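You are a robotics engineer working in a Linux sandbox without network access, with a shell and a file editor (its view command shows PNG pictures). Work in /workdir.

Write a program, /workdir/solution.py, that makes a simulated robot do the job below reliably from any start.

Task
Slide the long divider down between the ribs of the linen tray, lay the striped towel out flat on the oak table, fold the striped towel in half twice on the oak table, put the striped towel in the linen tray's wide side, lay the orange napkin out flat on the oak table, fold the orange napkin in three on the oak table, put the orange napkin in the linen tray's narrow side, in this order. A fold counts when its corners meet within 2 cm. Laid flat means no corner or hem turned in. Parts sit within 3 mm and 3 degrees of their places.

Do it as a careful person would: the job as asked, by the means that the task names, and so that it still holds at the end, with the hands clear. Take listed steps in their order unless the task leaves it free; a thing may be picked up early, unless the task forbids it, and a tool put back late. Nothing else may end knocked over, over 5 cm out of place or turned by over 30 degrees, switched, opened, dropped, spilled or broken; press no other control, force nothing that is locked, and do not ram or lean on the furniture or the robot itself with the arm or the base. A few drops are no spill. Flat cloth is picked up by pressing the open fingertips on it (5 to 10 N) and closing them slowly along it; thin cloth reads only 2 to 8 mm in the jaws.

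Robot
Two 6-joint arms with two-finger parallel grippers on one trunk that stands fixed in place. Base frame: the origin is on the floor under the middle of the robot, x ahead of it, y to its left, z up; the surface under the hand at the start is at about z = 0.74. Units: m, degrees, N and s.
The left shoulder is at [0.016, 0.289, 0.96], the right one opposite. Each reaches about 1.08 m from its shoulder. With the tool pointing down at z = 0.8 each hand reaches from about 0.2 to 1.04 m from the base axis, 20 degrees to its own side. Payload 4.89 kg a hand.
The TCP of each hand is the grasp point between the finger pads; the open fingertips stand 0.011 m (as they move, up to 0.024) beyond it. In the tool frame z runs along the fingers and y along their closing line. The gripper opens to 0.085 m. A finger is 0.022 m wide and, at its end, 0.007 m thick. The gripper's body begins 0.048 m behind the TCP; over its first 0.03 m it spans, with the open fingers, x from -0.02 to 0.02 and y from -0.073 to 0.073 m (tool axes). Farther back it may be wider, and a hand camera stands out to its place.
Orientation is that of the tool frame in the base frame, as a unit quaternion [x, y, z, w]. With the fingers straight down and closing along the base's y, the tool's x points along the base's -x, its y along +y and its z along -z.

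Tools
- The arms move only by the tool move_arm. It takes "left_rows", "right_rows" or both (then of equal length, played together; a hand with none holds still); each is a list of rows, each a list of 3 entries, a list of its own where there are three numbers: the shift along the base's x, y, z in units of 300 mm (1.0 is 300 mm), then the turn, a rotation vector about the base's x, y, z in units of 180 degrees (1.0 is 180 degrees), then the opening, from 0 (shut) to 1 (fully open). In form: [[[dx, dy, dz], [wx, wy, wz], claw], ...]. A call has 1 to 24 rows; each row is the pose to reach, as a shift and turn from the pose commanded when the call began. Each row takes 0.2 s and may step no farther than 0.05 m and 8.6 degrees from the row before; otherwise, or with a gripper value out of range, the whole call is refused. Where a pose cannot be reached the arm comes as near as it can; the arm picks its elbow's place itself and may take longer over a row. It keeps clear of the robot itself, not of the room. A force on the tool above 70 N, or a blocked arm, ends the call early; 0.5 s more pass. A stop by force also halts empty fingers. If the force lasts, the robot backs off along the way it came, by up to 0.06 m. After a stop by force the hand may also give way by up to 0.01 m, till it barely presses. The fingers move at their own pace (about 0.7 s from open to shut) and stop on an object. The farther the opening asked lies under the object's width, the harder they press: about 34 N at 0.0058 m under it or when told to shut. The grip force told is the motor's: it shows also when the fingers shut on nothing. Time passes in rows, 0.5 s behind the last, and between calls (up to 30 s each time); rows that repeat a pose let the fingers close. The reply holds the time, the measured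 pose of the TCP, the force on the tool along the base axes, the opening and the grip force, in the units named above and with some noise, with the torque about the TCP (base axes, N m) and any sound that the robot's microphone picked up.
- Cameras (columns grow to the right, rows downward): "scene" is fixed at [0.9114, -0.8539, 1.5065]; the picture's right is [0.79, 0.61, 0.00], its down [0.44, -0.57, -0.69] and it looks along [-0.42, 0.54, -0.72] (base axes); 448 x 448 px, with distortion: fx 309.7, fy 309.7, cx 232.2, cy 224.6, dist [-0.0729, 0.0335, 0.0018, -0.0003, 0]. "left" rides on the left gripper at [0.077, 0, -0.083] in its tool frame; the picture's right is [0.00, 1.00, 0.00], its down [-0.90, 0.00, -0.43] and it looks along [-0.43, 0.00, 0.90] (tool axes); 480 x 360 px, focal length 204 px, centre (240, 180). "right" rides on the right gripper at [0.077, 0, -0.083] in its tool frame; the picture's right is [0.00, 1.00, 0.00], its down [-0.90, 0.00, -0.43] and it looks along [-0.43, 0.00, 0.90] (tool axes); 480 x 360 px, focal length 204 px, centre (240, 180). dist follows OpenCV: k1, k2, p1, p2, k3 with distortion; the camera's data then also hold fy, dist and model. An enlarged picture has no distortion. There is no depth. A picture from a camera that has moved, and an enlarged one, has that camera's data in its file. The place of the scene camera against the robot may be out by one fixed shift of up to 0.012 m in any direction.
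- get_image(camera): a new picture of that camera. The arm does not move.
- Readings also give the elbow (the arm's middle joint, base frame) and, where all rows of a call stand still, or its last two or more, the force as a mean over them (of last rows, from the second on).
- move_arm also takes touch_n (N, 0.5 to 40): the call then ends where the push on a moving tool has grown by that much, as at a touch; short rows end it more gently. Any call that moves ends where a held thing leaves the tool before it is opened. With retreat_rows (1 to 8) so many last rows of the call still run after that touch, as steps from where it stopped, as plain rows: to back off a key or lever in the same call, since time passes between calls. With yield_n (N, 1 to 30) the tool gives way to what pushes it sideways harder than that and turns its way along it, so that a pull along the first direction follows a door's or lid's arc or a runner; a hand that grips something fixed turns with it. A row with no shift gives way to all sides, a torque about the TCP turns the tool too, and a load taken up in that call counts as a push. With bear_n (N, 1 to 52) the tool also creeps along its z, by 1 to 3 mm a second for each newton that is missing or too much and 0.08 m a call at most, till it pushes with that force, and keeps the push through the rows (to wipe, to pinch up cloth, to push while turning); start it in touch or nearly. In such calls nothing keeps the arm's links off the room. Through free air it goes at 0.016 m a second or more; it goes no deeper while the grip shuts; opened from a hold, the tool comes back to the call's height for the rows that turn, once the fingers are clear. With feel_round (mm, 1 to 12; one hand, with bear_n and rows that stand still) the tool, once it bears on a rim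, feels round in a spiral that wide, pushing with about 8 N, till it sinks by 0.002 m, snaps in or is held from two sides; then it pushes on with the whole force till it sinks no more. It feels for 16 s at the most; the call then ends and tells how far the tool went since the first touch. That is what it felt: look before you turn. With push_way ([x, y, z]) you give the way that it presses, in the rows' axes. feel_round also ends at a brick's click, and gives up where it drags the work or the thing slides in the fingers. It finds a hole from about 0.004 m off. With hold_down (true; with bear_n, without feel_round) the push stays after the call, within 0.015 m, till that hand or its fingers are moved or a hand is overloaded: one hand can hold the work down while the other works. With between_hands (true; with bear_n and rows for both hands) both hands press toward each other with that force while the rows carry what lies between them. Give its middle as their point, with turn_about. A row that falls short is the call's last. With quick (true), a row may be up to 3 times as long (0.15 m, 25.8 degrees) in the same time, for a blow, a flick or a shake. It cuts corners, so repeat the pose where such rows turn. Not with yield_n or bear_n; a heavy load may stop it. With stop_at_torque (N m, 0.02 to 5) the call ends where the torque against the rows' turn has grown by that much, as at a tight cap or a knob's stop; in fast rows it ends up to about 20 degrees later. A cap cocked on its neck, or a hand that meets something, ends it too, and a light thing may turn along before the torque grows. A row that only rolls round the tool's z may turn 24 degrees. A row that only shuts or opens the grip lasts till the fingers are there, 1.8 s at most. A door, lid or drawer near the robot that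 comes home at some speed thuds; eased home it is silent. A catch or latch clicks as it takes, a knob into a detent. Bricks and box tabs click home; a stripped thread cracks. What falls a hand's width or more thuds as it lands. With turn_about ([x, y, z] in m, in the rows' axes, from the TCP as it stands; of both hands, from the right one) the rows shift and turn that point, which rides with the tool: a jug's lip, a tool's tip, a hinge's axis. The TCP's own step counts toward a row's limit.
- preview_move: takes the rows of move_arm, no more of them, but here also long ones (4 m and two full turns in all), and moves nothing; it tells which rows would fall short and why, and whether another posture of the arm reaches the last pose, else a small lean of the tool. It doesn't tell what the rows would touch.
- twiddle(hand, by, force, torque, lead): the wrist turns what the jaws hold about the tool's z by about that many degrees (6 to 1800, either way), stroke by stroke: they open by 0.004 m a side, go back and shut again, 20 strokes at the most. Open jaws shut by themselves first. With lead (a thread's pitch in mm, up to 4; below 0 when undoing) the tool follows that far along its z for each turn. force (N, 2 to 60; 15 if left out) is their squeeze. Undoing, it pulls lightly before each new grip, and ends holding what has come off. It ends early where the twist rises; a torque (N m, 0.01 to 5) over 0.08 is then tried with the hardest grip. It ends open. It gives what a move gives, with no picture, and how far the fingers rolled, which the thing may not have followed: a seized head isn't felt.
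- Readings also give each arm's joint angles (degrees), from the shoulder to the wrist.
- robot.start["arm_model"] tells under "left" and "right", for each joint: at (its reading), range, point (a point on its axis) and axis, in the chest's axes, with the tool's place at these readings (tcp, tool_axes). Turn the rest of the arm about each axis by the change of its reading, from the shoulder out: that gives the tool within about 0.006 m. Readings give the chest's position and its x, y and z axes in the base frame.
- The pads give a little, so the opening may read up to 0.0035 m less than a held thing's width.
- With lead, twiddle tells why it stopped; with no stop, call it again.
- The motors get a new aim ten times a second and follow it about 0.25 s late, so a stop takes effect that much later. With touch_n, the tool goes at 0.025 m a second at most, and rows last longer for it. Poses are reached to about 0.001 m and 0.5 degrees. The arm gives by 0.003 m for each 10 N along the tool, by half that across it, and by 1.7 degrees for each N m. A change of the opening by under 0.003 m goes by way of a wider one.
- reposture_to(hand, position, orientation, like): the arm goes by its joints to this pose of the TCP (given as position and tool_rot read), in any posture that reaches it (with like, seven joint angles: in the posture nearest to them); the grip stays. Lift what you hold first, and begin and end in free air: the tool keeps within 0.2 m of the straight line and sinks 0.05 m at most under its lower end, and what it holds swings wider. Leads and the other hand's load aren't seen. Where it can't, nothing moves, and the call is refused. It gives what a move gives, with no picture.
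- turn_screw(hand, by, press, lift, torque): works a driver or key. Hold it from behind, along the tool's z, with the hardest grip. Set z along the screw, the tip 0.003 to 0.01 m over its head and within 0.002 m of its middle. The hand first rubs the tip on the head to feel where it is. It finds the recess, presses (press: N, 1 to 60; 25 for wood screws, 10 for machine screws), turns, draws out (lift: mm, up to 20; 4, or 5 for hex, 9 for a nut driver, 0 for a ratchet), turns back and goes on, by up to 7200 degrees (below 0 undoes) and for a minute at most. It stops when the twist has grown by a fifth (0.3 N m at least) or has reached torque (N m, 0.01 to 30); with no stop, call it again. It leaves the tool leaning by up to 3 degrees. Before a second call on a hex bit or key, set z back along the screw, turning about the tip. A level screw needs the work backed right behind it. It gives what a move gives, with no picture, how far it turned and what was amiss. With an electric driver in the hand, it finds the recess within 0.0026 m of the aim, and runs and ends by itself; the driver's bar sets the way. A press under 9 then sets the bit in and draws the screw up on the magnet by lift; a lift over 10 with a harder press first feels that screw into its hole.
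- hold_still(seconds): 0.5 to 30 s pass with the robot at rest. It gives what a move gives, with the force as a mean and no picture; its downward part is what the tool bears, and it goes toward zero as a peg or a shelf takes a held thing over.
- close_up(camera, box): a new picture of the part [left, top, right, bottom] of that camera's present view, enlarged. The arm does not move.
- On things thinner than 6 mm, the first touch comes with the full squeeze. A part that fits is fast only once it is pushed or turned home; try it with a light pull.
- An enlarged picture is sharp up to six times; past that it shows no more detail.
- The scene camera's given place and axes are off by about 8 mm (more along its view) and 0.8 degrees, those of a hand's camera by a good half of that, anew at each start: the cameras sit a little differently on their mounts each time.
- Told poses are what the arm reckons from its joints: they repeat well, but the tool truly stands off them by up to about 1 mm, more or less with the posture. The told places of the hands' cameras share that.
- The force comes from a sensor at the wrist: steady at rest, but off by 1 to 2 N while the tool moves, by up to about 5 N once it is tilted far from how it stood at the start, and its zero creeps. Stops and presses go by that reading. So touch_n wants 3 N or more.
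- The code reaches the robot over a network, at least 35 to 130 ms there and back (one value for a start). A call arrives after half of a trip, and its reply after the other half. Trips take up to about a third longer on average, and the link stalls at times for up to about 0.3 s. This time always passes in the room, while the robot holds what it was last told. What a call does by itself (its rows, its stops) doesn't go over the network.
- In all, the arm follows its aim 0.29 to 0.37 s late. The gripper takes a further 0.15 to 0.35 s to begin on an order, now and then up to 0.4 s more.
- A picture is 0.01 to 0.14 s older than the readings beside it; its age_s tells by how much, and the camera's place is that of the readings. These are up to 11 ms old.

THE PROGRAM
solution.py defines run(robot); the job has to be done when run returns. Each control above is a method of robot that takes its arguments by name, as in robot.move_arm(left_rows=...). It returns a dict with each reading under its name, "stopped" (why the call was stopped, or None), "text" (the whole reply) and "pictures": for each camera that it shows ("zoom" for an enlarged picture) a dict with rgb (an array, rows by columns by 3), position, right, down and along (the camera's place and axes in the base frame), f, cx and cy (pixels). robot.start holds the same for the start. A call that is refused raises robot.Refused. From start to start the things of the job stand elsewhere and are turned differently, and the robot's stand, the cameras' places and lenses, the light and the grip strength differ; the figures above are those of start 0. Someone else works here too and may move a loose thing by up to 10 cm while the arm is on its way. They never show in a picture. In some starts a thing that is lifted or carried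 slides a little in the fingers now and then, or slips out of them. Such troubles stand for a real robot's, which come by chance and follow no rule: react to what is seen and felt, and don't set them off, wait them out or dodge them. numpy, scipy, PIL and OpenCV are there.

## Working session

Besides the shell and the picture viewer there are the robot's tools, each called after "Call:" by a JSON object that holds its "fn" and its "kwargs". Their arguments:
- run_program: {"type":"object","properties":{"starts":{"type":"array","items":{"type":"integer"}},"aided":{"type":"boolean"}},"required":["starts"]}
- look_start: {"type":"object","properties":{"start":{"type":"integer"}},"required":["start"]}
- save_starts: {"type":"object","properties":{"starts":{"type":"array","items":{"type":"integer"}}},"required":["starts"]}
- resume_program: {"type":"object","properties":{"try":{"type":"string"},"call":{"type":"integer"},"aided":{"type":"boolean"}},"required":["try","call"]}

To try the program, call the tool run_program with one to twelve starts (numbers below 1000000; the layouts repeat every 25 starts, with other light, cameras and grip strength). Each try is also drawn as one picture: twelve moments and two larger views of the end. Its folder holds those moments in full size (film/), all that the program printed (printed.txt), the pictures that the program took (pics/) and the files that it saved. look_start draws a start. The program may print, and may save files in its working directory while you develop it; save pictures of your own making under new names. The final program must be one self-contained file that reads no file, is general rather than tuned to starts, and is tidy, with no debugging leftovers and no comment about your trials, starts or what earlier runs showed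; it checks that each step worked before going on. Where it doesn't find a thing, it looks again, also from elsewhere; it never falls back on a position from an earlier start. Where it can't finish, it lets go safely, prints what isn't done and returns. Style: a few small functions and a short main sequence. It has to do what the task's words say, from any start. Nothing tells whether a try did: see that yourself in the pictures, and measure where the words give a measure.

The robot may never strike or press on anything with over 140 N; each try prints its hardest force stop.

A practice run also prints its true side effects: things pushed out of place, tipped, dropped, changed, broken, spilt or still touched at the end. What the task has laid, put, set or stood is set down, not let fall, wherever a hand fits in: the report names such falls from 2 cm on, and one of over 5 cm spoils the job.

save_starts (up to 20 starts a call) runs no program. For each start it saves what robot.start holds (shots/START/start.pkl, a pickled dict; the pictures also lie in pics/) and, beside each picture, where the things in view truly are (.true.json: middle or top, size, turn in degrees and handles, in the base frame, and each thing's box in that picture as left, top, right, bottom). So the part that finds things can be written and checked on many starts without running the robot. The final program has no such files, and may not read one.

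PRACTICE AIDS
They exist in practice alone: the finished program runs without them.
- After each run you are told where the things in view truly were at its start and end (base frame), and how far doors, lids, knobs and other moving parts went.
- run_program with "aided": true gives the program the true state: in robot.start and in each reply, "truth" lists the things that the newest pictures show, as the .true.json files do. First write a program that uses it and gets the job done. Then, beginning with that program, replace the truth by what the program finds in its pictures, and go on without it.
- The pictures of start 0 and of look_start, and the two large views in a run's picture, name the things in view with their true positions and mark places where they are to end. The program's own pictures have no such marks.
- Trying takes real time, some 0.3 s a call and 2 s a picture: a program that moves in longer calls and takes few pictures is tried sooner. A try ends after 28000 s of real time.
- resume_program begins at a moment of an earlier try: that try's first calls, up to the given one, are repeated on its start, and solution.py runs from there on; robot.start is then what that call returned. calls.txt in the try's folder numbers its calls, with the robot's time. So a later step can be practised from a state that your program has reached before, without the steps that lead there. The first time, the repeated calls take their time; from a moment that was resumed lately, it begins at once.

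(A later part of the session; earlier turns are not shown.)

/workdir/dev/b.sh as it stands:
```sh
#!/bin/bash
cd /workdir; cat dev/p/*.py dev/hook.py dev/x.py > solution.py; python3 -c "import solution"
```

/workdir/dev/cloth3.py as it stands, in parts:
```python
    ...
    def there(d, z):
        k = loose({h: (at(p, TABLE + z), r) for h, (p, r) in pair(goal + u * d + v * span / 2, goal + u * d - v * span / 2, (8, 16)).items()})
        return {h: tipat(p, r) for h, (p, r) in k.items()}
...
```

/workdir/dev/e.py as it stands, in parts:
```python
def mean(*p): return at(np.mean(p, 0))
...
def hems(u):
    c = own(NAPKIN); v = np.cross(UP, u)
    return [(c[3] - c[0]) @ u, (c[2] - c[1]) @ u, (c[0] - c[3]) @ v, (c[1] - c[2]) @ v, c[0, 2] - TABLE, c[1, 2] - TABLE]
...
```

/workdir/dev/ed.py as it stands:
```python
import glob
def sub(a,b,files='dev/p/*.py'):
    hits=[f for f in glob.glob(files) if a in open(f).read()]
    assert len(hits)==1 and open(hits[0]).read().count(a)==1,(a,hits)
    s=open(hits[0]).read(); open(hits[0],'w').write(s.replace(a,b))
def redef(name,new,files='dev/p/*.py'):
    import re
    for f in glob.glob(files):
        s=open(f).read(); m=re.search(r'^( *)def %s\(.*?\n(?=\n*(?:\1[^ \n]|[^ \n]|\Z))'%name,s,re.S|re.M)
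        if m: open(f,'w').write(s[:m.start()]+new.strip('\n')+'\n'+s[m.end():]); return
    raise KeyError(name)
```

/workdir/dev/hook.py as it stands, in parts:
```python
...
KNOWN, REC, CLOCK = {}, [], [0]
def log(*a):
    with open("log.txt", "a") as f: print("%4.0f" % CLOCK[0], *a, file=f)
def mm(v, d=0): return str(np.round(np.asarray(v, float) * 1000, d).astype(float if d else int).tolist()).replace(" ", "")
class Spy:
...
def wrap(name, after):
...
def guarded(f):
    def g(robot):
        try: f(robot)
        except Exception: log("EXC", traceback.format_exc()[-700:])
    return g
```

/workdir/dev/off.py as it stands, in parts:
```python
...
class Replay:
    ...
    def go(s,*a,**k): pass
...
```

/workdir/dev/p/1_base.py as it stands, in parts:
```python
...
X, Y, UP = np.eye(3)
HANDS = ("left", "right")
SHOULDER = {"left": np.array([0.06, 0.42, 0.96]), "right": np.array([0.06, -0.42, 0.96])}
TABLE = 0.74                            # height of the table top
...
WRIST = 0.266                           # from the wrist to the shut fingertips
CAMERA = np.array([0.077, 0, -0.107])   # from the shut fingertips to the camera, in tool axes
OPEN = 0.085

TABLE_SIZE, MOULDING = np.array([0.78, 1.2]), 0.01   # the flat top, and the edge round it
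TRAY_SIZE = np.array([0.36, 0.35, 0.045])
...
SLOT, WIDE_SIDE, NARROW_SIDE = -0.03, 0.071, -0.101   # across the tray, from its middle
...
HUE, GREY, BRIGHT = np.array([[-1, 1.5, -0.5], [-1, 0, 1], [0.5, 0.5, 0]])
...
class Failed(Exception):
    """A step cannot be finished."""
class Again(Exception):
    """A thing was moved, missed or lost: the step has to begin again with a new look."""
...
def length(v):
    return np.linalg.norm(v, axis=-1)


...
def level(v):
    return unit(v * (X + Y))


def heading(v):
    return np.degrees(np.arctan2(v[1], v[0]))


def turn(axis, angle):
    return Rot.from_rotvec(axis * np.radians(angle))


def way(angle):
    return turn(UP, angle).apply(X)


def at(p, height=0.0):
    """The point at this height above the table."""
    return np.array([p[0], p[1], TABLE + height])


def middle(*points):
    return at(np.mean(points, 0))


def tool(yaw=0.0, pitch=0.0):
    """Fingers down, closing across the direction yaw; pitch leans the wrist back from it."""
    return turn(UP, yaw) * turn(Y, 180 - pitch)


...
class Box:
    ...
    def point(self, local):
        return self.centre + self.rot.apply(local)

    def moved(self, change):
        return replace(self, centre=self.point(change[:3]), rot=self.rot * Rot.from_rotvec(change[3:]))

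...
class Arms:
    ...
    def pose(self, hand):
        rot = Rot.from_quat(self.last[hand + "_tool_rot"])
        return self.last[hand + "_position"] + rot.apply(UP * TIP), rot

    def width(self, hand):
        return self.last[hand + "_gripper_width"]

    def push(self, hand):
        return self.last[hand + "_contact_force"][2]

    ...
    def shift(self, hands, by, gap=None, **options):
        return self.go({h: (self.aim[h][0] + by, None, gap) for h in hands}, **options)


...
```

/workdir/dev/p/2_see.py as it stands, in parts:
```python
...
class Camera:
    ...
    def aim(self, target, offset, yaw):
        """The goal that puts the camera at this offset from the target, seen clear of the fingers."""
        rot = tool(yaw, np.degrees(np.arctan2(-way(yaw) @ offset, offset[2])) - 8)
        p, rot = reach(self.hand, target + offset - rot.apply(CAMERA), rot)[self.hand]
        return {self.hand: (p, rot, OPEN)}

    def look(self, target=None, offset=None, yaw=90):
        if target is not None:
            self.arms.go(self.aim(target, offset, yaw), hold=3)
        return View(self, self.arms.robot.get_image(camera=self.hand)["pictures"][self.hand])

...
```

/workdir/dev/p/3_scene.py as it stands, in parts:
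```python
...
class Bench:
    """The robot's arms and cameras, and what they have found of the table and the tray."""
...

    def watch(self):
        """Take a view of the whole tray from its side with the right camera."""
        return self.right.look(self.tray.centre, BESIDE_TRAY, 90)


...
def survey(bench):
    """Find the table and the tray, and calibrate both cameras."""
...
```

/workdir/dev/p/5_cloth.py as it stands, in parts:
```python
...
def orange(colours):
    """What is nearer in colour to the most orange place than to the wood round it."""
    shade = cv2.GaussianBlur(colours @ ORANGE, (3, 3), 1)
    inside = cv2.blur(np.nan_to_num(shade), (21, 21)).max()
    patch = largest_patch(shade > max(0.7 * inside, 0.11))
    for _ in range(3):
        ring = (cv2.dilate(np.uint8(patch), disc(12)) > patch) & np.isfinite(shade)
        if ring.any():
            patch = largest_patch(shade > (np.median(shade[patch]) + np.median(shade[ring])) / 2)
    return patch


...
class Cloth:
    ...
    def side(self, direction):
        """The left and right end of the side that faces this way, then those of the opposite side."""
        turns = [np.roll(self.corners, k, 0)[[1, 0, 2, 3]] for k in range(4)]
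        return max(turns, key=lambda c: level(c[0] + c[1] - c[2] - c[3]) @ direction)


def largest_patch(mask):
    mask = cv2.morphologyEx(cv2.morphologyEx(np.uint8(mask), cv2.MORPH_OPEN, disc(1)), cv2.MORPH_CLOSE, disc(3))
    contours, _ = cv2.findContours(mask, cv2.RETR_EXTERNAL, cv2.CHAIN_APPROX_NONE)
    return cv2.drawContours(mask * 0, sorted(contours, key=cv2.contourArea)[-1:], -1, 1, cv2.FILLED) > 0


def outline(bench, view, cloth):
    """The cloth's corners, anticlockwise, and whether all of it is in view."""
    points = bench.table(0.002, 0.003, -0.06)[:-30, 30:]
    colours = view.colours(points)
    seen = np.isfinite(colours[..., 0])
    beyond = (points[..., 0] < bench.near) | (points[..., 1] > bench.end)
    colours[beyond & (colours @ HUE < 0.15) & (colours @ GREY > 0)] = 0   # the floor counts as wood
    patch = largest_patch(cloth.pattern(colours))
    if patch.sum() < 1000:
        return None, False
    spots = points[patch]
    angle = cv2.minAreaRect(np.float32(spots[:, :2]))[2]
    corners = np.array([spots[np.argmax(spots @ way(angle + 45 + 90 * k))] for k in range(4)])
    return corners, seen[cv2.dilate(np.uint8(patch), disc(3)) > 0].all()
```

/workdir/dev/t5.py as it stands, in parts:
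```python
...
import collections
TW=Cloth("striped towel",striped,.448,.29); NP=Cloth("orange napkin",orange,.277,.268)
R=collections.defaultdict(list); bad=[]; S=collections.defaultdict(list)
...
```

View /tmp/a.png

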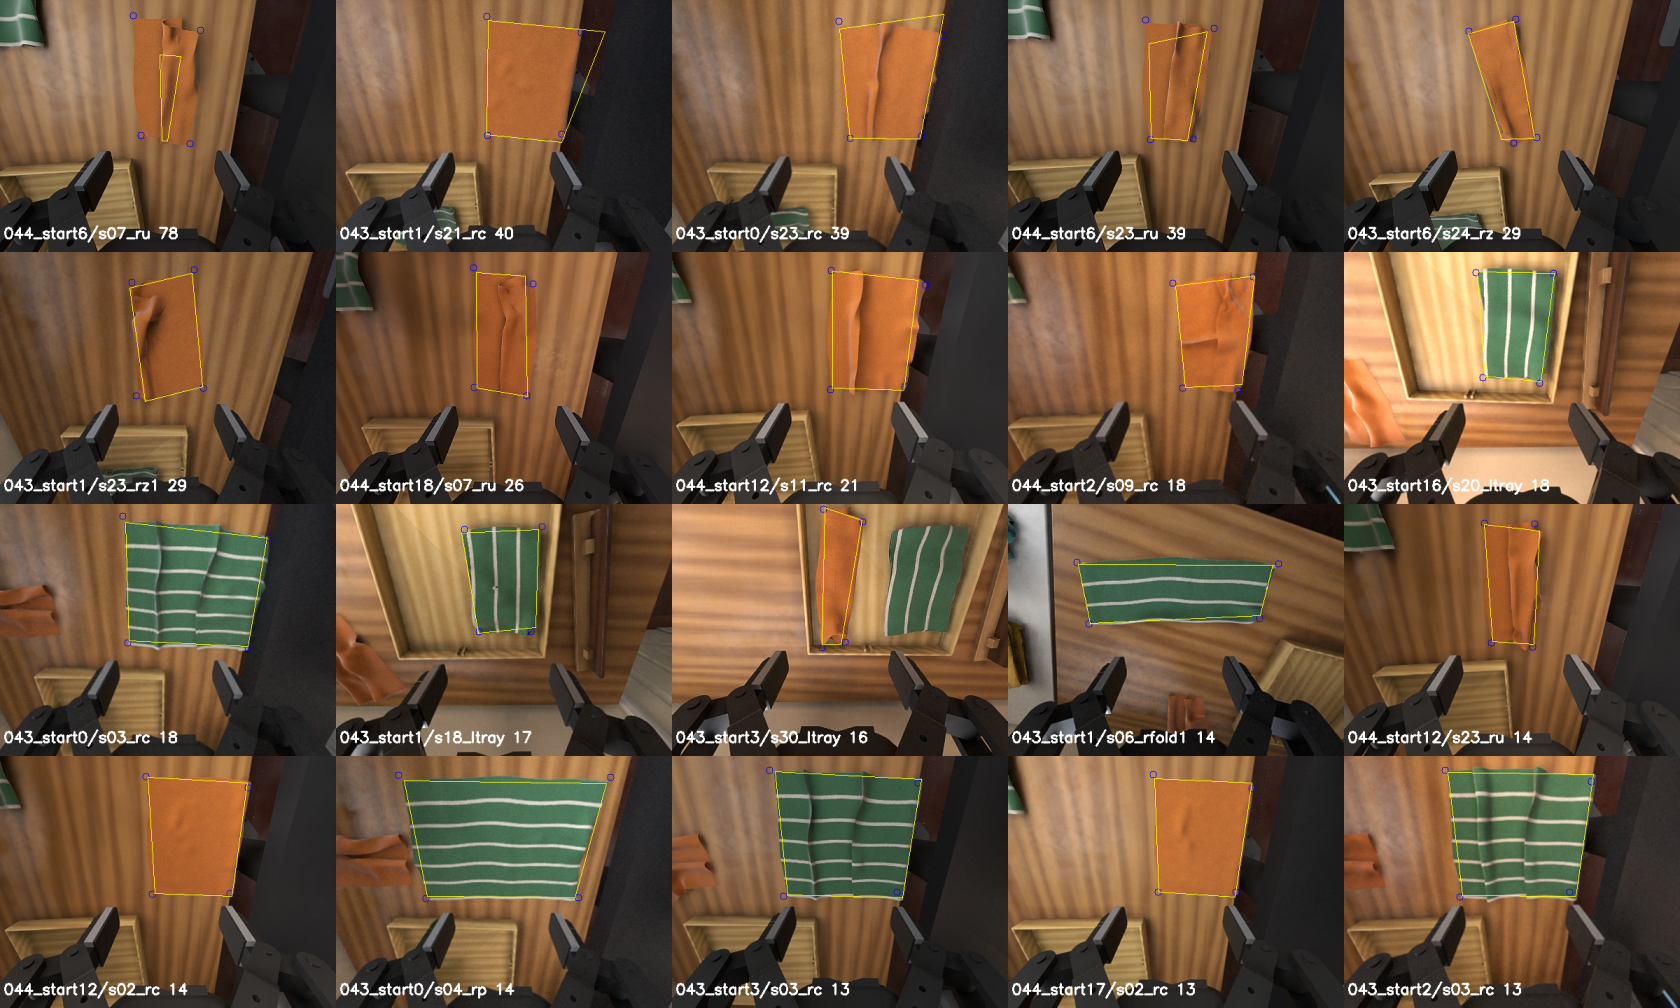

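```bash
cd /workdir && python3 - <<'EOF'
exec(open('dev/ed.py').read())
sub('(np.median(shade[patch]) + np.median(shade[ring])) / 2','(np.median(shade[patch]) + min(np.median(shade[ring]), 0.05)) / 2')
sub('max(0.7 * inside, 0.11)','max(0.6 * inside, 0.11)')
sub('(colours @ GREY > 0)] = 0 ','(colours @ (GREY - BRIGHT / 2) > 0.1)] = 0 ')
sub('''    corners = np.array([spots[np.argmax(spots @ way(angle + 45 + 90 * k))] for k in range(4)])
''','''    diagonals = np.array([way(angle + 45 + 90 * k) for k in range(4)])
    corners = spots[np.argmax(spots @ diagonals.T, 0)] + diagonals * 0.004 - UP * 0.003
''')
redef('reach','''
def reach(hand, p, rot, nearest=0.335):
    """The goal for this pose, leaned as little as the arm needs to get there."""
    axis = np.cross(UP, level(p - rot.apply(UP * WRIST) - SHOULDER[hand]))
    for angle in sorted(range(-40, 41, 2), key=abs):
        leaned = turn(axis, angle) * rot
        wrist = p - leaned.apply(UP * WRIST) - SHOULDER[hand]
        radius = length(wrist[:2])
        if radius > nearest and np.hypot(np.sqrt(radius ** 2 - 0.134 ** 2) - 0.1, wrist[2]) < 0.79:
            return {hand: (p, leaned)}
    return {hand: (p, rot)}
''')
sub('''    def watch(self):''','''    def place(self, back, aside=0.0):
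        """A point on the free part of the table, right of the tray, this far from the near edge."""
        return at([self.near + back, self.tray.centre[1] - 0.375 + aside])

    def aside(self, hand):
        """The goal that takes a hand out of the other's way."""
        y, yaw = (0.42, -45) if hand == "left" else (-0.35, 45)
        return {hand: (at([0.5, self.place(0, y)[1]], 0.23), tool(yaw))}

    def watch(self):''')
EOF
cat >> dev/p/5_cloth.py <<'EOF'


def find(bench, cloth, place, yaw=90):
    """Look down on the cloth; where it is not wholly in view, look again from elsewhere."""
    elsewhere = [bench.place(*spot) for spot in ((0.4, 0), (0.4, -0.24), (0.15, 0.5), (0.48, 0.5), (0.4, 0.15))]
    for attempt in range(8):
        left = place[1] > bench.place(0, 0.22)[1]
        camera, other = (bench.left, "right") if left else (bench.right, "left")
        offset = [np.clip(place[0], 0.3 if left else 0.42, 0.72) - place[0], 0, min(0.44 + 0.03 * attempt, 0.56)]
        bench.arms.go({**bench.aside(other), **camera.aim(at(place), offset, 0 if left else yaw)}, hold=2)
        cloth.corners, whole = outline(bench, camera.look(), cloth)
        if whole:
            return cloth
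        place = elsewhere[attempt % 5] if cloth.corners is None else middle(*cloth.corners)
    raise Failed(f"the {cloth.name} is not found")


def still_there(bench, cloth):
    """Make sure, with the hands just above it, that the cloth has not been moved."""
    known = np.float32(cloth.corners[:, :2])
    for camera in (bench.left, bench.right):
        corners, _ = outline(bench, camera.look(), cloth)
        if corners is None or min(cv2.pointPolygonTest(known, tuple(p[:2]), True) for p in corners) < -0.018:
            raise Again(f"the {cloth.name} has been moved")
EOF
cat > dev/p/6_hands.py <<'EOF'


# ---------------------------------------------------------------- handling cloth

def over(grips, height, gap):
    """The goals that hold the lowest corner of the open fingers this high above each grip's point."""
    goals = {}
    for hand, (p, rot) in grips.items():
        corner = [0.011, gap / 2 + 0.007, -drawn_back(gap)]
        goals[hand] = (p + UP * (height + abs(rot.as_matrix()[2]) @ corner), rot, gap)
    return goals


def drawn_back(gap):
    """How much shorter the fingers are when open."""
    return 0.0125 * (gap / OPEN) ** 3.5


def press(arms, grips, gap):
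    arms.go(over(grips, 0.07, gap), over(grips, 0.025, gap))
    free = {h: arms.push(h) for h in grips}
    arms.go(*(over(grips, height, gap) for height in (0.007, 0.004, 0.002, 0.001, 0, -0.001)))
    for _ in range(5):
        lack = {h: PRESS - arms.push(h) + free[h] for h in grips}
        if max(map(abs, lack.values())) < 0.2 * PRESS:
            break
        arms.go({h: (arms.aim[h][0] - UP * GIVE * lack[h],) for h in grips}, step=0.001)


def drag(arms, grips, *goals, gap=0.08):
    """Slide the cloth over the table under the open fingertips."""
    press(arms, grips, gap)
    sunk = {h: arms.aim[h][0] - p for h, (p, _, _) in over(grips, 0, gap).items()}
    arms.go(*({h: (p + sunk[h], rot) for h, (p, rot, _) in over(goal, 0, gap).items()} for goal in goals), step=0.035)
    arms.shift(grips, UP * 0.09)


def pinch(bench, cloth, left, right, gap):
    """Pinch up a ridge from left to right. Returns a function that gives goals for carrying the ridge."""
    arms, centre, line = bench.arms, middle(left, right), heading(left - right)
    grips = {**reach("left", left, tool(line - 180, 4)), **reach("right", right, tool(line, 4))}
    arms.go(over(grips, 0.07, gap), hold=2)
    still_there(bench, cloth)
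    press(arms, grips, gap)
    arms.shift(HANDS, 0, 0.0, rows=int(gap / 0.006), bear_n=PRESS)
    arms.aim.update({h: (*arms.pose(h), 0.0) for h in HANDS})
    arms.shift(HANDS, UP * 0.005, hold=1)
    if min(map(arms.width, HANDS)) < 0.0008:
        arms.shift(HANDS, 0, gap, rows=3)
        arms.shift(HANDS, UP * 0.09)
        raise Again(f"the {cloth.name} is not pinched")

    def carried(to, height, new_line=line, roll=0):
        spin, goals = turn(UP, new_line - line), {}
        for hand, (p, rot) in grips.items():
            goals.update(reach(hand, at(to + spin.apply(p - centre), height), turn(way(new_line), roll) * spin * rot))
        return goals
    return carried


def let_go(arms, hands, away):
    """Raise the upper finger off the cloth and draw the lower one out from under it."""
    across = arms.aim[hands[0]][1].apply(Y)
    arms.shift(hands, across * np.sign(across[2]) * 0.012, 0.028, rows=3, hold=2)
    arms.shift(hands, away * 0.038 + UP * 0.01, step=0.013)
    arms.shift(hands, UP * 0.09)


def rolled(direction, roll):
    """Fingers closing in the upright plane of this direction, and pointing toward it by roll."""
    return turn(np.cross(direction, UP), roll) * tool(heading(direction) + 90)


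def sweep(arms, origin, direction, *stations, **options):
    """Take the left hand through stations (distance along the direction, height, roll)."""
    arms.go(*(reach("left", at(origin + direction * along, height), rolled(direction, roll), 0.3)
              for along, height, roll in stations), **options)


def tow(arms, p, direction, stops):
    """Drag a strip by its front, the hand turning as the strip trails behind it."""
    goals, tail = [{"left": (p, tool(heading(direction) - 90, -12))}], p - direction * 0.2
    for stop in stops:
        for p in np.linspace(p, stop, int(length(stop - p) / 0.033) + 2)[1:]:
            tail = p - level(p - tail) * 0.2
            goals.append({"left": (p, tool(heading(p - tail) - 90, -12))})
    drag(arms, *goals, gap=0.07)


def bring_over_edge(bench, cloth, overhang):
    """Slide a folded cloth along the front of the tray until its end sticks out over the table's left edge."""
    lane = bench.near + 0.1
    for _ in range(5):
        front, back = cloth.ends(Y)
        direction = level(front - back)
        if abs(front[1] - bench.end - overhang) < 0.005 and direction[1] > 0.98:
            return
        if front[1] < bench.end - 0.06:
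            corner = [at([lane - 0.015, bench.tray.centre[1] - 0.14])] * int(front[1] < bench.tray.centre[1] - 0.085)
            tow(bench.arms, front - direction * 0.075, direction, corner + [at([lane, bench.end - 0.1])])
        else:
            drag(bench.arms, {"left": (front - direction * 0.08, tool(heading(direction) - 90, -12))},
                 {"left": (at([lane, bench.end + overhang - 0.08]), tool(0, -12))}, gap=0.07)
        find(bench, cloth, at([lane, bench.end - length(front - back) / 2]))
    raise Failed(f"the {cloth.name} does not come to the table's edge")


def take_by_end(bench, cloth, overhang):
    """Grip all layers of a folded cloth, one finger under its overhanging end; returns where."""
    bring_over_edge(bench, cloth, overhang)
    arms, edge = bench.arms, at([cloth.ends(Y)[0][0], bench.end])
    rot = rolled(-Y, 52)

    def lower_finger(inward, height, gap=0.07):
        return {"left": (at(edge - Y * inward, height) + rot.apply([0, -gap / 2, drawn_back(gap)]), rot, gap)}

    arms.go(lower_finger(-0.06, 0.08), lower_finger(-0.05, -0.028))
    arms.go(lower_finger(-0.005, -0.028), step=0.015)
    arms.go(lower_finger(-0.004, -0.003), lower_finger(-0.001, 0.005), step=0.008)
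    arms.go(lower_finger(0.003, 0.022, 0.0), rows=9, hold=5)
    if arms.width("left") < 0.0008:
        arms.go(lower_finger(-0.05, 0.04, 0.03), lower_finger(-0.05, 0.12))
        find(bench, cloth, middle(*cloth.corners))
        raise Again(f"the end of the {cloth.name} is not gripped")
    return edge
EOF
cat > dev/p/7_steps.py <<'EOF'


# ---------------------------------------------------------------- laying out, folding and stowing

def push_back(bench, cloth):
    """Slide a cloth out of the room that the other one needs."""
    front, back = find(bench, cloth, bench.place(0.55, 0.04)).ends(-X)
    if cloth.corners[:, 0].min() < bench.near + 0.48:
        drag(bench.arms, reach("right", front + level(back - front) * 0.07, tool(heading(back - front))),
             reach("right", bench.place(0.58, 0.035), tool()), gap=0.05)
        if find(bench, cloth, bench.place(0.62, 0.035)).corners[:, 0].min() < bench.near + 0.47:
            raise Again(f"the {cloth.name} is in the way")


def fetch(bench, cloth):
    """Slide a rumpled cloth to the front and turn it so that its pleats run from left to right."""
    a, b, c, d = find(bench, cloth, bench.place(0.55, -0.1)).side(Y)
    pleats = (heading(max(a + b - c - d, a + c - b - d, key=length)) - 45) % 180 + 45
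    start, yaw = middle(a, b, c, d), (pleats - 45) % 90 + 45
    if pleats < 135:
        via, goal = at([bench.near + 0.33, start[1]]), bench.place(0.28)
    else:
        start, via, goal = start - X * 0.03, bench.place(0.4, -0.06), bench.place(max(0.45 - bench.near, 0.1), 0.03)
    drag(bench.arms, reach("right", start, tool(yaw)), reach("right", via, tool(yaw)),
         reach("right", goal, tool(yaw + 90 - pleats)), gap=0.075)
    if length(middle(*find(bench, cloth, goal).corners) - goal) > 0.08:
        raise Again(f"the {cloth.name} did not come along")


def pull_out(bench, cloth, x):
    """Draw the far hem back to x."""
    a, b, _, _ = cloth.side(X)
    yaw, goal = heading(a - b) - 90, bench.place(x - bench.near)
    drag(bench.arms, reach("right", middle(a, b) - way(yaw) * 0.014, tool(yaw, -10)),
         reach("right", goal, tool(0, -10)))
    find(bench, cloth, goal - X * cloth.long / 2)


def pull_in(bench, cloth):
    """Draw the near hem to the table's edge, where a part of it that is turned under falls open."""
    (a, b, _, _), (front, back) = cloth.side(-X), cloth.ends(-X)
    edge, inside = (reach("left", bench.place(x), tool(0, -4)) for x in (0.008, 0.113))
    bench.arms.go(bench.aside("right"))
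    drag(bench.arms, reach("left", front + level(back - front) * 0.027, tool(heading(b - a) - 90, -4)), edge)
    if length(back - front) > cloth.long - 0.085:
        drag(bench.arms, inside, *[edge] * 5, inside)
    find(bench, cloth, bench.place(cloth.long / 3))


def flatten(bench, cloth):
    """Draw the cloth to and fro by its hems until its outline has its full size."""
    goal = max(bench.near + 0.02 + cloth.long, 0.66)
    if length(np.subtract(*cloth.ends(X))) < 0.15:
        pull_out(bench, cloth, goal)
    for attempt in range(7):
        if cloth.misfit(cloth.long, cloth.wide).min() > -0.012 - 0.002 * attempt:
            return
        pull_in(bench, cloth)
        pull_out(bench, cloth, goal)
    raise Failed(f"the {cloth.name} does not lie flat")


def turn_across(bench, cloth):
    """Turn the flat cloth by two corners until each hand can reach one of its hems."""
    _, left, right, _ = cloth.side(-X)
    centre, inward = middle(*cloth.corners), level(right - left) * 0.035
    angle = 121 - heading(np.subtract(*cloth.ends(-X))) % 360
    goal = bench.place(min(0.255, 0.56 - bench.near), -0.12)

    def grips(share):
        spin, to = turn(UP, angle * share), centre + (goal - centre) * share
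        return {**reach("left", to + spin.apply(left + inward - centre), spin * tool(-30, 18 * share - 18)),
                **reach("right", to + spin.apply(right - inward - centre), spin * tool(120))}

    drag(bench.arms, *map(grips, np.linspace(0, 1, 10)), gap=0.04)
    if length(np.subtract(*find(bench, cloth, goal, 31).ends(way(100)))) < cloth.long - 0.03:
        raise Failed(f"the {cloth.name} did not turn flat")


def check_fold(cloth, long, wide):
    misfit = abs(cloth.misfit(long, wide)).max()
    if misfit > 0.05:
        raise Failed(f"the outline of the folded {cloth.name} is {misfit * 100:.0f} cm off")


def fold_lengthwise(bench, cloth):
    """Lift the cloth by the middle of both hems, so that its halves hang together, and lay it down."""
    arms, (left, right) = bench.arms, find(bench, cloth, middle(*cloth.corners), 31).ends(way(121))
    inward, start, drop = level(right - left) * 0.022, middle(left, right), cloth.wide / 2 - 0.02
    ridge = pinch(bench, cloth, left + inward, right - inward, 0.04)
    line, ahead, end = 105, way(15), bench.place(0.255, -0.085)
    foot = end - ahead * (drop + 0.05)
    arms.go(ridge(start, 0.012), ridge(start, drop * 0.6), ridge(start, drop + 0.02),
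            ridge(middle(start, foot), drop + 0.04, line + 8), ridge(foot, drop + 0.035, line), step=0.03, hold=5)
    arms.go(ridge(foot + ahead * 0.01, drop + 0.02, line), ridge(foot + ahead * 0.09, drop - 0.02, line, 20),
            ridge(end - ahead * 0.02, 0.035, line, 40), ridge(end, 0.012, line, 40), step=0.02)
    let_go(arms, HANDS, ahead)
    check_fold(find(bench, cloth, end - ahead * 0.07, 15), cloth.long, cloth.wide / 2)


def fold_across(bench, cloth):
    """Carry one end of the strip over to the other."""
    take_by_end(bench, cloth, 0.024)
    front, back = cloth.ends(Y)
    ahead = level(back - front)
    sweep(bench.arms, back - ahead * cloth.long, ahead, (0.06, 0.05, 10), (0.11, 0.09, -35), (0.14, 0.115, -45),
          (0.19, 0.15, -45), (0.25, 0.15, -45), (0.31, 0.13, -45), (0.365, 0.08, -45),
          (cloth.long - 0.029, 0.018, -45), step=0.025)
    let_go(bench.arms, ["left"], ahead)
    check_fold(find(bench, cloth, back - ahead * cloth.long / 4), cloth.long / 2, cloth.wide / 2)


def fold_in_three(bench, cloth):
    """Lift the cloth a third from its near hem, and lay that ridge on the far hem."""
    arms, (right, left, _, _) = bench.arms, find(bench, cloth, middle(*cloth.corners)).side(-X)
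    gap, third, inward = 0.044, cloth.long / 3, level(right - left)
    ahead, swing = np.cross(UP, inward), third - gap / 2
    left, right = left + ahead * (third - 0.002) + inward * 0.022, right + ahead * (third - 0.009) - inward * 0.017
    ridge, start = pinch(bench, cloth, left, right, gap), middle(left, right)
    arms.go(ridge(start, 0.012), ridge(start + ahead * swing * 0.3, swing * 0.82),
            ridge(start + ahead * swing, swing + 0.012, roll=15), step=0.015, hold=2)
    hem = [corner_near(bench, camera, cloth, corner - ahead * gap / 2)
           for camera, corner in zip((bench.left, bench.right), cloth.side(X))]
    line = heading(hem[0] - hem[1])
    ahead = way(line - 90)
    end = middle(*hem) - ahead * gap / 2 + inward * 0.0025
    arms.go(ridge(end - ahead * swing * 0.35, swing * 0.76, line, 33), ridge(end, 0.018, line, 33), step=0.015)
    let_go(arms, HANDS, ahead)
    check_fold(find(bench, cloth, end - ahead * 0.02), cloth.wide, third)


def stow(bench, cloth, side):
    """Let the folded cloth hang from one end, draw its foot over the tray's far wall and lay it in."""
    arms, tray, shape = bench.arms, bench.tray, cloth.misfit(0, 0)
    edge = take_by_end(bench, cloth, 0.027)
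    long = length(np.subtract(*cloth.ends(Y)))
    centre, along, end = at(tray.point(Y * side)), tray.rot.apply(X), max(0.17 - long, -0.085)
    sweep(arms, edge, -Y, (0.03, 0.07, 35), (0.06, 0.16, 15), (0.08, long + 0.075, 0), step=0.025)
    sweep(arms, centre, along, (0.2, long + 0.075, 15), step=0.03, hold=6)
    sweep(arms, centre, along, (0.2, long - 0.005, 20), (0.095, long - 0.04, 30), (0.205 - long, 0.045, 30),
          (end + 0.015, 0.026, 28), (end, 0.024, 28), step=0.02)
    let_go(arms, ["left"], -along)
    find(bench, cloth, centre)


# ---------------------------------------------------------------- the job

def stand_clear(arms):
    """Set down whatever is held, open the fingers and raise both hands."""
    for hand in HANDS:
        p, _, gap = arms.aim[hand]
        if gap < 0.001:
            arms.go({hand: (at(p, 0.015),)}, touch_n=6)
            arms.shift([hand], 0, 0.06, rows=3, hold=2)
        arms.go({hand: (at(p, max(p[2] - TABLE, 0.2)),)})


def attempt(bench, step, *things):
    for _ in range(5):
        try:
            return step(bench, *things)
        except Again as trouble:
            print(f"Trying again: {trouble}.")
            stand_clear(bench.arms)
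    raise Failed("five attempts went wrong")


def run(robot):
    bench = Bench(robot)
    towel, napkin = Cloth("striped towel", striped, 0.448, 0.29), Cloth("orange napkin", orange, 0.277, 0.268)
    steps = [("finding the table and the tray", survey),
             ("sliding the divider in", insert_divider),
             ("making room for the towel", push_back, napkin),
             ("fetching the towel", fetch, towel),
             ("laying the towel flat", flatten, towel),
             ("turning the towel", turn_across, towel),
             ("folding the towel once", fold_lengthwise, towel),
             ("folding the towel again", fold_across, towel),
             ("putting the towel in the wide side", stow, towel, WIDE_SIDE),
             ("fetching the napkin", fetch, napkin),
             ("laying the napkin flat", flatten, napkin),
             ("folding the napkin in three", fold_in_three, napkin),
             ("putting the napkin in the narrow side", stow, napkin, NARROW_SIDE)]
    try:
        while steps:
            attempt(bench, *steps[0][1:])
            steps.pop(0)
        print("The job is done.")
    except (Failed, robot.Refused) as trouble:
        print(f"Stopped: {trouble}. Not done: {', '.join(step[0] for step in steps)}.")
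        stand_clear(bench.arms)
EOF
python3 - <<'EOF'
exec(open('dev/ed.py').read())
sub('''@ direction)


def largest_patch''','''@ direction)

    def ends(self, direction):
        """The middle of the side that faces this way, and that of the opposite side."""
        return self.side(direction).reshape(2, 2, 3).mean(1)

    def misfit(self, long, wide):
        """How much longer each side is than that of a rectangle of this size."""
        sides = length(self.corners - np.roll(self.corners, 1, 0))
        return np.roll(sides, int(sides @ [1, -1, 1, -1] < 0)) - [long, wide, long, wide]


def largest_patch''')
sub('OPEN = 0.085\n','OPEN = 0.085\nPRESS, GIVE = 8.0, 0.0003               # the push on cloth, and how far the arm gives for each newton\n')
s=open('dev/p/4_divider.py').read(); open('dev/p/4_divider.py','w').write(s.rstrip('\n')+'\n\n\n')
EOF
cat > dev/x.py <<'EOF'
def own(c): return np.array(KNOWN[c.name]["own_corners"])
def _f(r, b, c, *a):
    if c.name not in KNOWN: return log("see", len(REC) - 1, c.name[0], mm(c.misfit(0, 0)))
    T = np.array(KNOWN[c.name]["corners"]); d = c.corners[:, :2] - T[length(T[None, :, :2] - c.corners[:, None, :2]).argmin(1), :2]; o = own(c)
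    log("see", len(REC) - 1, traceback.extract_stack()[-3].name, c.name[0], mm(middle(*c.corners)[:2] - b.place(0)[:2]), "sides", mm(c.misfit(0, 0)), "own", mm(length(o - np.roll(o, 1, 0))), "open", KNOWN[c.name]["lies_open"], "top", mm(KNOWN[c.name]["top_z"] - TABLE), "err", mm(length(d)))
wrap("find", _f)
def score(c, stage):
    if c.name not in KNOWN: return ""
    o = own(c); T = np.array(KNOWN[c.name]["corners"])
    if c.name[0] == "o":
        v = level(o[3] - o[2]); u = np.cross(v, UP)
        return "H" + mm([(o[3] - o[0]) @ u, (o[2] - o[1]) @ u]) + "lat" + mm([(o[0] - o[3]) @ v, (o[1] - o[2]) @ v]) + "out" + mm(np.sort(length(T - np.roll(T, 1, 0))))
    if stage == "fold_lengthwise":
        v = level(o[0] - o[3]); u = np.cross(v, UP); return "E" + mm([[(o[i] - o[j]) @ u, (o[i] - o[j]) @ v] for i, j in ((1, 0), (2, 3))])
    u = level(np.subtract(*c.ends(-Y if stage == "fold_across" else X))); v = np.cross(UP, u)
    return "E" + mm([[(o[i] - o[3]) @ u, (o[i] - o[3]) @ v] for i in range(3)]) + "max" + mm(length(o[:, None, :2] - o[None, :, :2]).max())
def _a(r, b, step, *things):
    n = step.__name__; extra = ""
    if n.startswith("fold") or n == "stow": extra = score(things[0], n)
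    if n == "stow" and things[0].name in KNOWN:
        T = b.tray.rot.inv().apply(np.array(KNOWN[things[0].name]["corners"]) - b.tray.point(Y * things[1])); extra += " x" + mm([T[:, 0].min(), T[:, 0].max()]) + "y" + mm([T[:, 1].min(), T[:, 1].max()]) + "top" + mm(KNOWN[things[0].name]["top_z"] - TABLE)
    if n == "flatten" and things[0].name in KNOWN: extra = KNOWN[things[0].name]["lies_open"]
    log("DONE", n, extra)
_sv = survey; survey.__name__ = "survey"
wrap("attempt", _a)
wrap("pinch", lambda r, b, *a: log("pinch", mm([b.arms.width(h) for h in HANDS], 1)))
wrap("take_by_end", lambda r, b, c, o: log("bite", mm(b.arms.width("left"), 1), "over", mm(c.side(Y)[:2, 1] - b.end), c.name in KNOWN and mm(np.sort(np.array(KNOWN[c.name]["corners"])[:, 1])[2:] - KNOWN["oak table"]["top"][1] - 0.6)))
wrap("corner_near", lambda r, b, cam, c, p: log("hem", mm((r - p)[:2]), c.name in KNOWN and mm((r - own(c)[3 if cam.hand == "left" else 2])[:2])))
_run = run
def print(*a, **k):
    import builtins; builtins.print(*a, **k)
    if not k: log("PRINT", str(a[0])[:130])
run = guarded(lambda robot: _run(Spy(robot)))
EOF
python3 - <<'EOF'
exec(open('dev/ed.py').read())
sub('''def still_there(''','''def corner_near(bench, camera, cloth, expected):
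    """The corner of the cloth that the camera sees near where one is expected."""
    corners, _ = outline(bench, camera.look(), cloth)
    near = [] if corners is None else [p for p in corners if length(p - expected) < 0.03]
    return min(near, key=lambda p: length(p - expected), default=expected)


def still_there(''')
EOF
bash dev/b.sh && python3 dev/t5.py | tail -14; python3 - <<'EOF'
exec(open('dev/off.py').read())
r=rolled(-Y,52); print(r.apply([0,-1,0])*100, turn(np.cross(-Y,UP),52).apply(-Y)*100)
c=Cloth('a',None,1,1,np.array([[1,1,0],[-1,1,0],[-1,-1,0],[1,-1,0.]])); print(c.side(X), c.side(-X))
EOF
```

```text
sltray 12 whole 12 [11.2 19.1 21.5]
orntowed 24 whole 24 [ 7.8 11.1 12.2]
ornp 24 whole 23 [ 4.3  8.2 16.2]
orc 88 whole 75 [ 7.7 14.5 24.8]
orp 88 whole 83 [ 4.6  7.2 12.8]
orz 12 whole 12 [11.3 26.  31.1]
oltowed 12 whole 0 [0. 0. 0.]
olover 12 whole 0 [0. 0. 0.]
oltray 12 whole 7 [ 9.  16.1 19.3]
orz1 6 whole 5 [14.7 23.  28.1]
oru 46 whole 46 [ 5.8 12.4 27.3]
orL 6 whole 6 [ 8.  11.5 12.9]
striped towel [-5.6 -4.7 -4.4 -2.2] [4.  4.7 6.5 7. ]
orange napkin [-0.5  0.7  0.7 -0.4] [4.3 4.  4.5 4. ]
[  0.  -61.6  78.8] [  0.  -61.6  78.8]
[[ 1.  1.  0.]
 [ 1. -1.  0.]
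 [-1.  1.  0.]
 [-1. -1.  0.]] [[-1. -1.  0.]
 [-1.  1.  0.]
 [ 1. -1.  0.]
 [ 1.  1.  0.]]
```

Call:
{"fn": "run_program", "kwargs": {"starts": [0,4,13,22,9,19], "aided": true}}

```text
start 0: the program ran to its end; ended at 510 s after 318 calls; force stops 0; side effects: none; picture: runs/050_start0/film.png
truly, at the start (base frame, m): linen tray middle [0.591, 0.185, 0.762], turned -92.0 degrees; long divider middle [0.626, 0.418, 0.777], turned 0.0 degrees; striped towel middle [0.74, -0.418, 0.745], its own corners [[0.664, -0.275, 0.741], [0.654, -0.558, 0.741], [0.855, -0.56, 0.741], [0.835, -0.274, 0.741]], 48% lying open; oak table top [0.58, 0.02, 0.74], turned -90.0 degrees; linen tray's wide side top [0.593, 0.256, 0.745], turned -92.0 degrees; orange napkin middle [0.71, -0.145, 0.748], its own corners [[0.571, -0.144, 0.742], [0.812, -0.228, 0.741], [0.861, -0.111, 0.741], [0.604, -0.048, 0.741]], 45% lying open; linen tray's narrow side top [0.589, 0.084, 0.745], turned -92.0 degrees; divider stand middle [0.626, 0.418, 0.755], turned 0.0 degrees
truly, at the end (base frame, m): linen tray middle [0.592, 0.186, 0.762], turned -92.0 degrees; long divider middle [0.591, 0.156, 0.77], turned -1.0 degrees; striped towel middle [0.628, 0.254, 0.751], its own corners [[0.735, 0.208, 0.752], [0.744, 0.212, 0.748], [0.737, 0.184, 0.747], [0.723, 0.174, 0.746]], 26% lying open; oak table top [0.58, 0.02, 0.74], turned -90.0 degrees; linen tray's wide side top [0.594, 0.257, 0.745], turned -92.0 degrees; orange napkin middle [0.541, -0.184, 0.741], its own corners [[0.403, -0.045, 0.741], [0.396, -0.302, 0.741], [0.674, -0.325, 0.741], [0.672, -0.055, 0.741]], 97% lying open; linen tray's narrow side top [0.589, 0.085, 0.745], turned -92.0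 degrees
Trying again: the orange napkin has been moved.
Trying again: the orange napkin has been moved.
Trying again: the orange napkin has been moved.
Trying again: the orange napkin has been moved.
Trying again: the orange napkin has been moved.
Stopped: five attempts went wrong. Not done: folding the napkin in three, putting the napkin in the narrow side.

start 4: the program ran to its end; ended at 498 s after 319 calls; force stops 0; side effects: none; picture: runs/050_start4/film.png
truly, at the start (base frame, m): linen tray middle [0.746, 0.24, 0.762], turned -91.0 degrees; long divider middle [0.795, 0.512, 0.777], turned 10.0 degrees; striped towel middle [0.93, -0.379, 0.745], its own corners [[0.862, -0.232, 0.741], [0.837, -0.514, 0.741], [1.039, -0.526, 0.741], [1.032, -0.241, 0.741]], 48% lying open; oak table top [0.73, 0.07, 0.74], turned -90.0 degrees; linen tray's wide side top [0.747, 0.311, 0.745], turned -91.0 degrees; orange napkin middle [0.899, -0.093, 0.744], its own corners [[0.763, -0.097, 0.741], [1.018, -0.153, 0.741], [1.043, -0.027, 0.741], [0.78, -0.009, 0.741]], 52% lying open; linen tray's narrow side top [0.745, 0.139, 0.745], turned -91.0 degrees
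truly, at the end (base frame, m): linen tray middle [0.747, 0.238, 0.762], turned -91.0 degrees; long divider middle [0.747, 0.208, 0.77], turned -1.0 degrees; striped towel middle [0.778, 0.308, 0.75], its own corners [[0.887, 0.24, 0.752], [0.886, 0.241, 0.749], [0.885, 0.241, 0.747], [0.874, 0.235, 0.746]], 27% lying open; oak table top [0.73, 0.07, 0.74], turned -90.0 degrees; linen tray's wide side top [0.748, 0.309, 0.745], turned -91.0 degrees; orange napkin middle [0.538, -0.132, 0.741], its own corners [[0.401, 0.01, 0.741], [0.393, -0.256, 0.741], [0.672, -0.272, 0.741], [0.672, 0.001, 0.741]], 100% lying open; linen tray's narrow side top [0.746, 0.137, 0.745], turned -91.0 degrees
Trying again: the orange napkin has been moved.
Trying again: the orange napkin has been moved.
Trying again: the orange napkin has been moved.
Trying again: the orange napkin has been moved.
Trying again: the orange napkin has been moved.
Stopped: five attempts went wrong. Not done: folding the napkin in three, putting the napkin in the narrow side.

start 13: the program ran to its end; ended at 466 s after 294 calls; force stops 0; side effects: none; picture: runs/050_start13/film.png
truly, at the start (base frame, m): linen tray middle [0.689, 0.194, 0.762], turned -90.0 degrees; long divider middle [0.675, 0.433, 0.777], turned 3.0 degrees; striped towel middle [0.827, -0.424, 0.745], its own corners [[0.757, -0.278, 0.741], [0.736, -0.561, 0.741], [0.937, -0.571, 0.741], [0.927, -0.284, 0.741]], 49% lying open; oak table top [0.63, 0.02, 0.74], turned -90.0 degrees; linen tray's wide side top [0.689, 0.265, 0.745], turned -90.0 degrees; orange napkin middle [0.853, -0.177, 0.744], its own corners [[0.72, -0.208, 0.741], [0.981, -0.213, 0.741], [0.981, -0.084, 0.741], [0.721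, -0.118, 0.741]], 52% lying open; linen tray's narrow side top [0.688, 0.093, 0.745], turned -90.0 degrees; divider stand middle [0.675, 0.433, 0.755], turned 3.0 degrees
truly, at the end (base frame, m): linen tray middle [0.689, 0.195, 0.762], turned -90.0 degrees; long divider middle [0.689, 0.165, 0.77], turned 0.0 degrees; striped towel middle [0.725, 0.269, 0.75], its own corners [[0.828, 0.203, 0.751], [0.84, 0.249, 0.749], [0.838, 0.185, 0.746], [0.819, 0.179, 0.746]], 29% lying open; oak table top [0.63, 0.02, 0.74], turned -90.0 degrees; linen tray's wide side top [0.689, 0.266, 0.745], turned -90.0 degrees; orange napkin middle [0.538, -0.175, 0.741], its own corners [[0.402, -0.033, 0.741], [0.391, -0.3, 0.741], [0.67, -0.317, 0.741], [0.671, -0.045, 0.741]], 100% lying open; linen tray's narrow side top [0.688, 0.094, 0.745], turned -90.0 degrees
Trying again: the orange napkin has been moved.
Trying again: the orange napkin has been moved.
Trying again: the orange napkin has been moved.
Trying again: the orange napkin has been moved.
Trying again: the orange napkin has been moved.
Stopped: five attempts went wrong. Not done: folding the napkin in three, putting the napkin in the narrow side.

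start 22: the program ran to its end; ended at 210 s after 146 calls; force stops 0; side effects: none; picture: runs/050_start22/film.png
truly, at the start (base frame, m): linen tray middle [0.605, 0.287, 0.762], turned -89.0 degrees; long divider middle [0.656, 0.569, 0.777], turned -16.0 degrees; striped towel middle [0.717, -0.331, 0.745], its own corners [[0.639, -0.19, 0.741], [0.636, -0.474, 0.741], [0.839, -0.468, 0.741], [0.805, -0.183, 0.741]], 48% lying open; oak table top [0.58, 0.12, 0.74], turned -90.0 degrees; linen tray's wide side top [0.605, 0.358, 0.745], turned -89.0 degrees; orange napkin middle [0.76, -0.059, 0.744], its own corners [[0.623, -0.048, 0.741], [0.87, -0.133, 0.741], [0.91, -0.01, 0.741], [0.652, 0.039, 0.741]], 52% lying open; linen tray's narrow side top [0.607, 0.187, 0.745], turned -89.0 degrees; folded yellow t-shirt middle [0.665, -0.655, 0.771], turned -89.0 degrees; folded yellow t-shirt middle [0.675, -0.651, 0.75], turned -91.0 degrees
truly, at the end (base frame, m): linen tray middle [0.605, 0.285, 0.762], turned -89.0 degrees; long divider middle [0.487, 0.705, 0.744], turned -13.0 degrees; striped towel middle [0.717, -0.331, 0.745], its own corners [[0.639, -0.19, 0.741], [0.636, -0.474, 0.741], [0.839, -0.468, 0.741], [0.805, -0.183, 0.741]], 48% lying open; oak table top [0.58, 0.12, 0.74], turned -90.0 degrees; linen tray's wide side top [0.605, 0.356, 0.745], turned -89.0 degrees; orange napkin middle [0.76, -0.059, 0.744], its own corners [[0.623, -0.048, 0.741], [0.87, -0.133, 0.741], [0.91, -0.01, 0.741], [0.652, 0.039, 0.741]], 52% lying open; linen tray's narrow side top [0.607, 0.184, 0.745], turned -89.0 degrees; divider stand middle [0.656, 0.571, 0.755], turned -16.0 degrees
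Trying again: the divider slipped out of the fingers.
Trying again: the divider slipped out of the fingers.
Trying again: the divider slipped out of the fingers.
Trying again: the divider is not gripped.
Trying again: the divider is not found.
Stopped: five attempts went wrong. Not done: sliding the divider in, making room for the towel, fetching the towel, laying the towel flat, turning the towel, folding the towel once, folding the towel again, putting the towel in the wide side, fetching the napkin, laying the napkin flat, folding the napkin in three, putting the napkin in the narrow side.

start 9: the program ran to its end; ended at 491 s after 319 calls; force stops 0; side effects: none; picture: runs/050_start9/film.png
truly, at the start (base frame, m): linen tray middle [0.712, 0.38, 0.762], turned -92.0 degrees; long divider middle [0.732, 0.618, 0.777], turned 0.0 degrees; striped towel middle [0.886, -0.227, 0.745], its own corners [[0.815, -0.082, 0.741], [0.799, -0.368, 0.741], [1.001, -0.37, 0.741], [0.983, -0.084, 0.741]], 49% lying open; oak table top [0.68, 0.22, 0.74], turned -90.0 degrees; linen tray's wide side top [0.715, 0.451, 0.745], turned -92.0 degrees; orange napkin middle [0.83, 0.066, 0.747], its own corners [[0.714, -0.011, 0.742], [0.962, 0.057, 0.741], [0.935, 0.179, 0.741], [0.689, 0.085, 0.741]], 46% lying open; linen tray's narrow side top [0.708, 0.279, 0.745], turned -92.0 degrees
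truly, at the end (base frame, m): linen tray middle [0.712, 0.382, 0.762], turned -92.0 degrees; long divider middle [0.711, 0.352, 0.77], turned -2.0 degrees; striped towel middle [0.74, 0.451, 0.751], its own corners [[0.849, 0.395, 0.751], [0.849, 0.395, 0.749], [0.847, 0.376, 0.747], [0.834, 0.372, 0.746]], 28% lying open; oak table top [0.68, 0.22, 0.74], turned -90.0 degrees; linen tray's wide side top [0.715, 0.453, 0.745], turned -92.0 degrees; orange napkin middle [0.518, 0.032, 0.741], its own corners [[0.419, 0.203, 0.741], [0.348, -0.055, 0.741], [0.612, -0.136, 0.741], [0.681, 0.126, 0.741]], 100% lying open; linen tray's narrow side top [0.709, 0.281, 0.745], turned -92.0 degrees
Trying again: the orange napkin has been moved.
Trying again: the orange napkin has been moved.
Trying again: the orange napkin has been moved.
Trying again: the orange napkin has been moved.
Trying again: the orange napkin has been moved.
Stopped: five attempts went wrong. Not done: folding the napkin in three, putting the napkin in the narrow side.

start 19: the program ran to its end; ended at 556 s after 357 calls; force stops 0; side effects: none; picture: runs/050_start19/film.png
truly, at the start (base frame, m): linen tray middle [0.596, 0.283, 0.762], turned -95.0 degrees; long divider middle [0.625, 0.565, 0.777], turned 9.0 degrees; striped towel middle [0.75, -0.327, 0.745], its own corners [[0.671, -0.186, 0.741], [0.67, -0.471, 0.741], [0.872, -0.464, 0.741], [0.839, -0.18, 0.741]], 49% lying open; oak table top [0.58, 0.12, 0.74], turned -90.0 degrees; linen tray's wide side top [0.601, 0.354, 0.745], turned -95.0 degrees; orange napkin middle [0.749, -0.049, 0.744], its own corners [[0.615, -0.024, 0.741], [0.851, -0.132, 0.741], [0.905, -0.016, 0.741], [0.653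, 0.06, 0.741]], 52% lying open; linen tray's narrow side top [0.588, 0.182, 0.745], turned -95.0 degrees; divider stand middle [0.625, 0.565, 0.755], turned 9.0 degrees
truly, at the end (base frame, m): linen tray middle [0.596, 0.285, 0.762], turned -95.0 degrees; long divider middle [0.594, 0.255, 0.77], turned -5.0 degrees; striped towel middle [0.63, 0.351, 0.75], its own corners [[0.732, 0.283, 0.752], [0.728, 0.292, 0.75], [0.725, 0.253, 0.746], [0.714, 0.25, 0.746]], 30% lying open; oak table top [0.58, 0.12, 0.74], turned -90.0 degrees; linen tray's wide side top [0.601, 0.356, 0.745], turned -95.0 degrees; orange napkin middle [0.538, -0.087, 0.741], its own corners [[0.399, 0.056, 0.741], [0.394, -0.21, 0.741], [0.671, -0.228, 0.741], [0.668, 0.044, 0.741]], 100% lying open; linen tray's narrow side top [0.588, 0.184, 0.745], turned -95.0 degrees
Trying again: the orange napkin has been moved.
Trying again: the orange napkin has been moved.
Trying again: the orange napkin has been moved.
Trying again: the orange napkin has been moved.
Trying again: the orange napkin has been moved.
Stopped: five attempts went wrong. Not done: folding the napkin in three, putting the napkin in the narrow side.
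```

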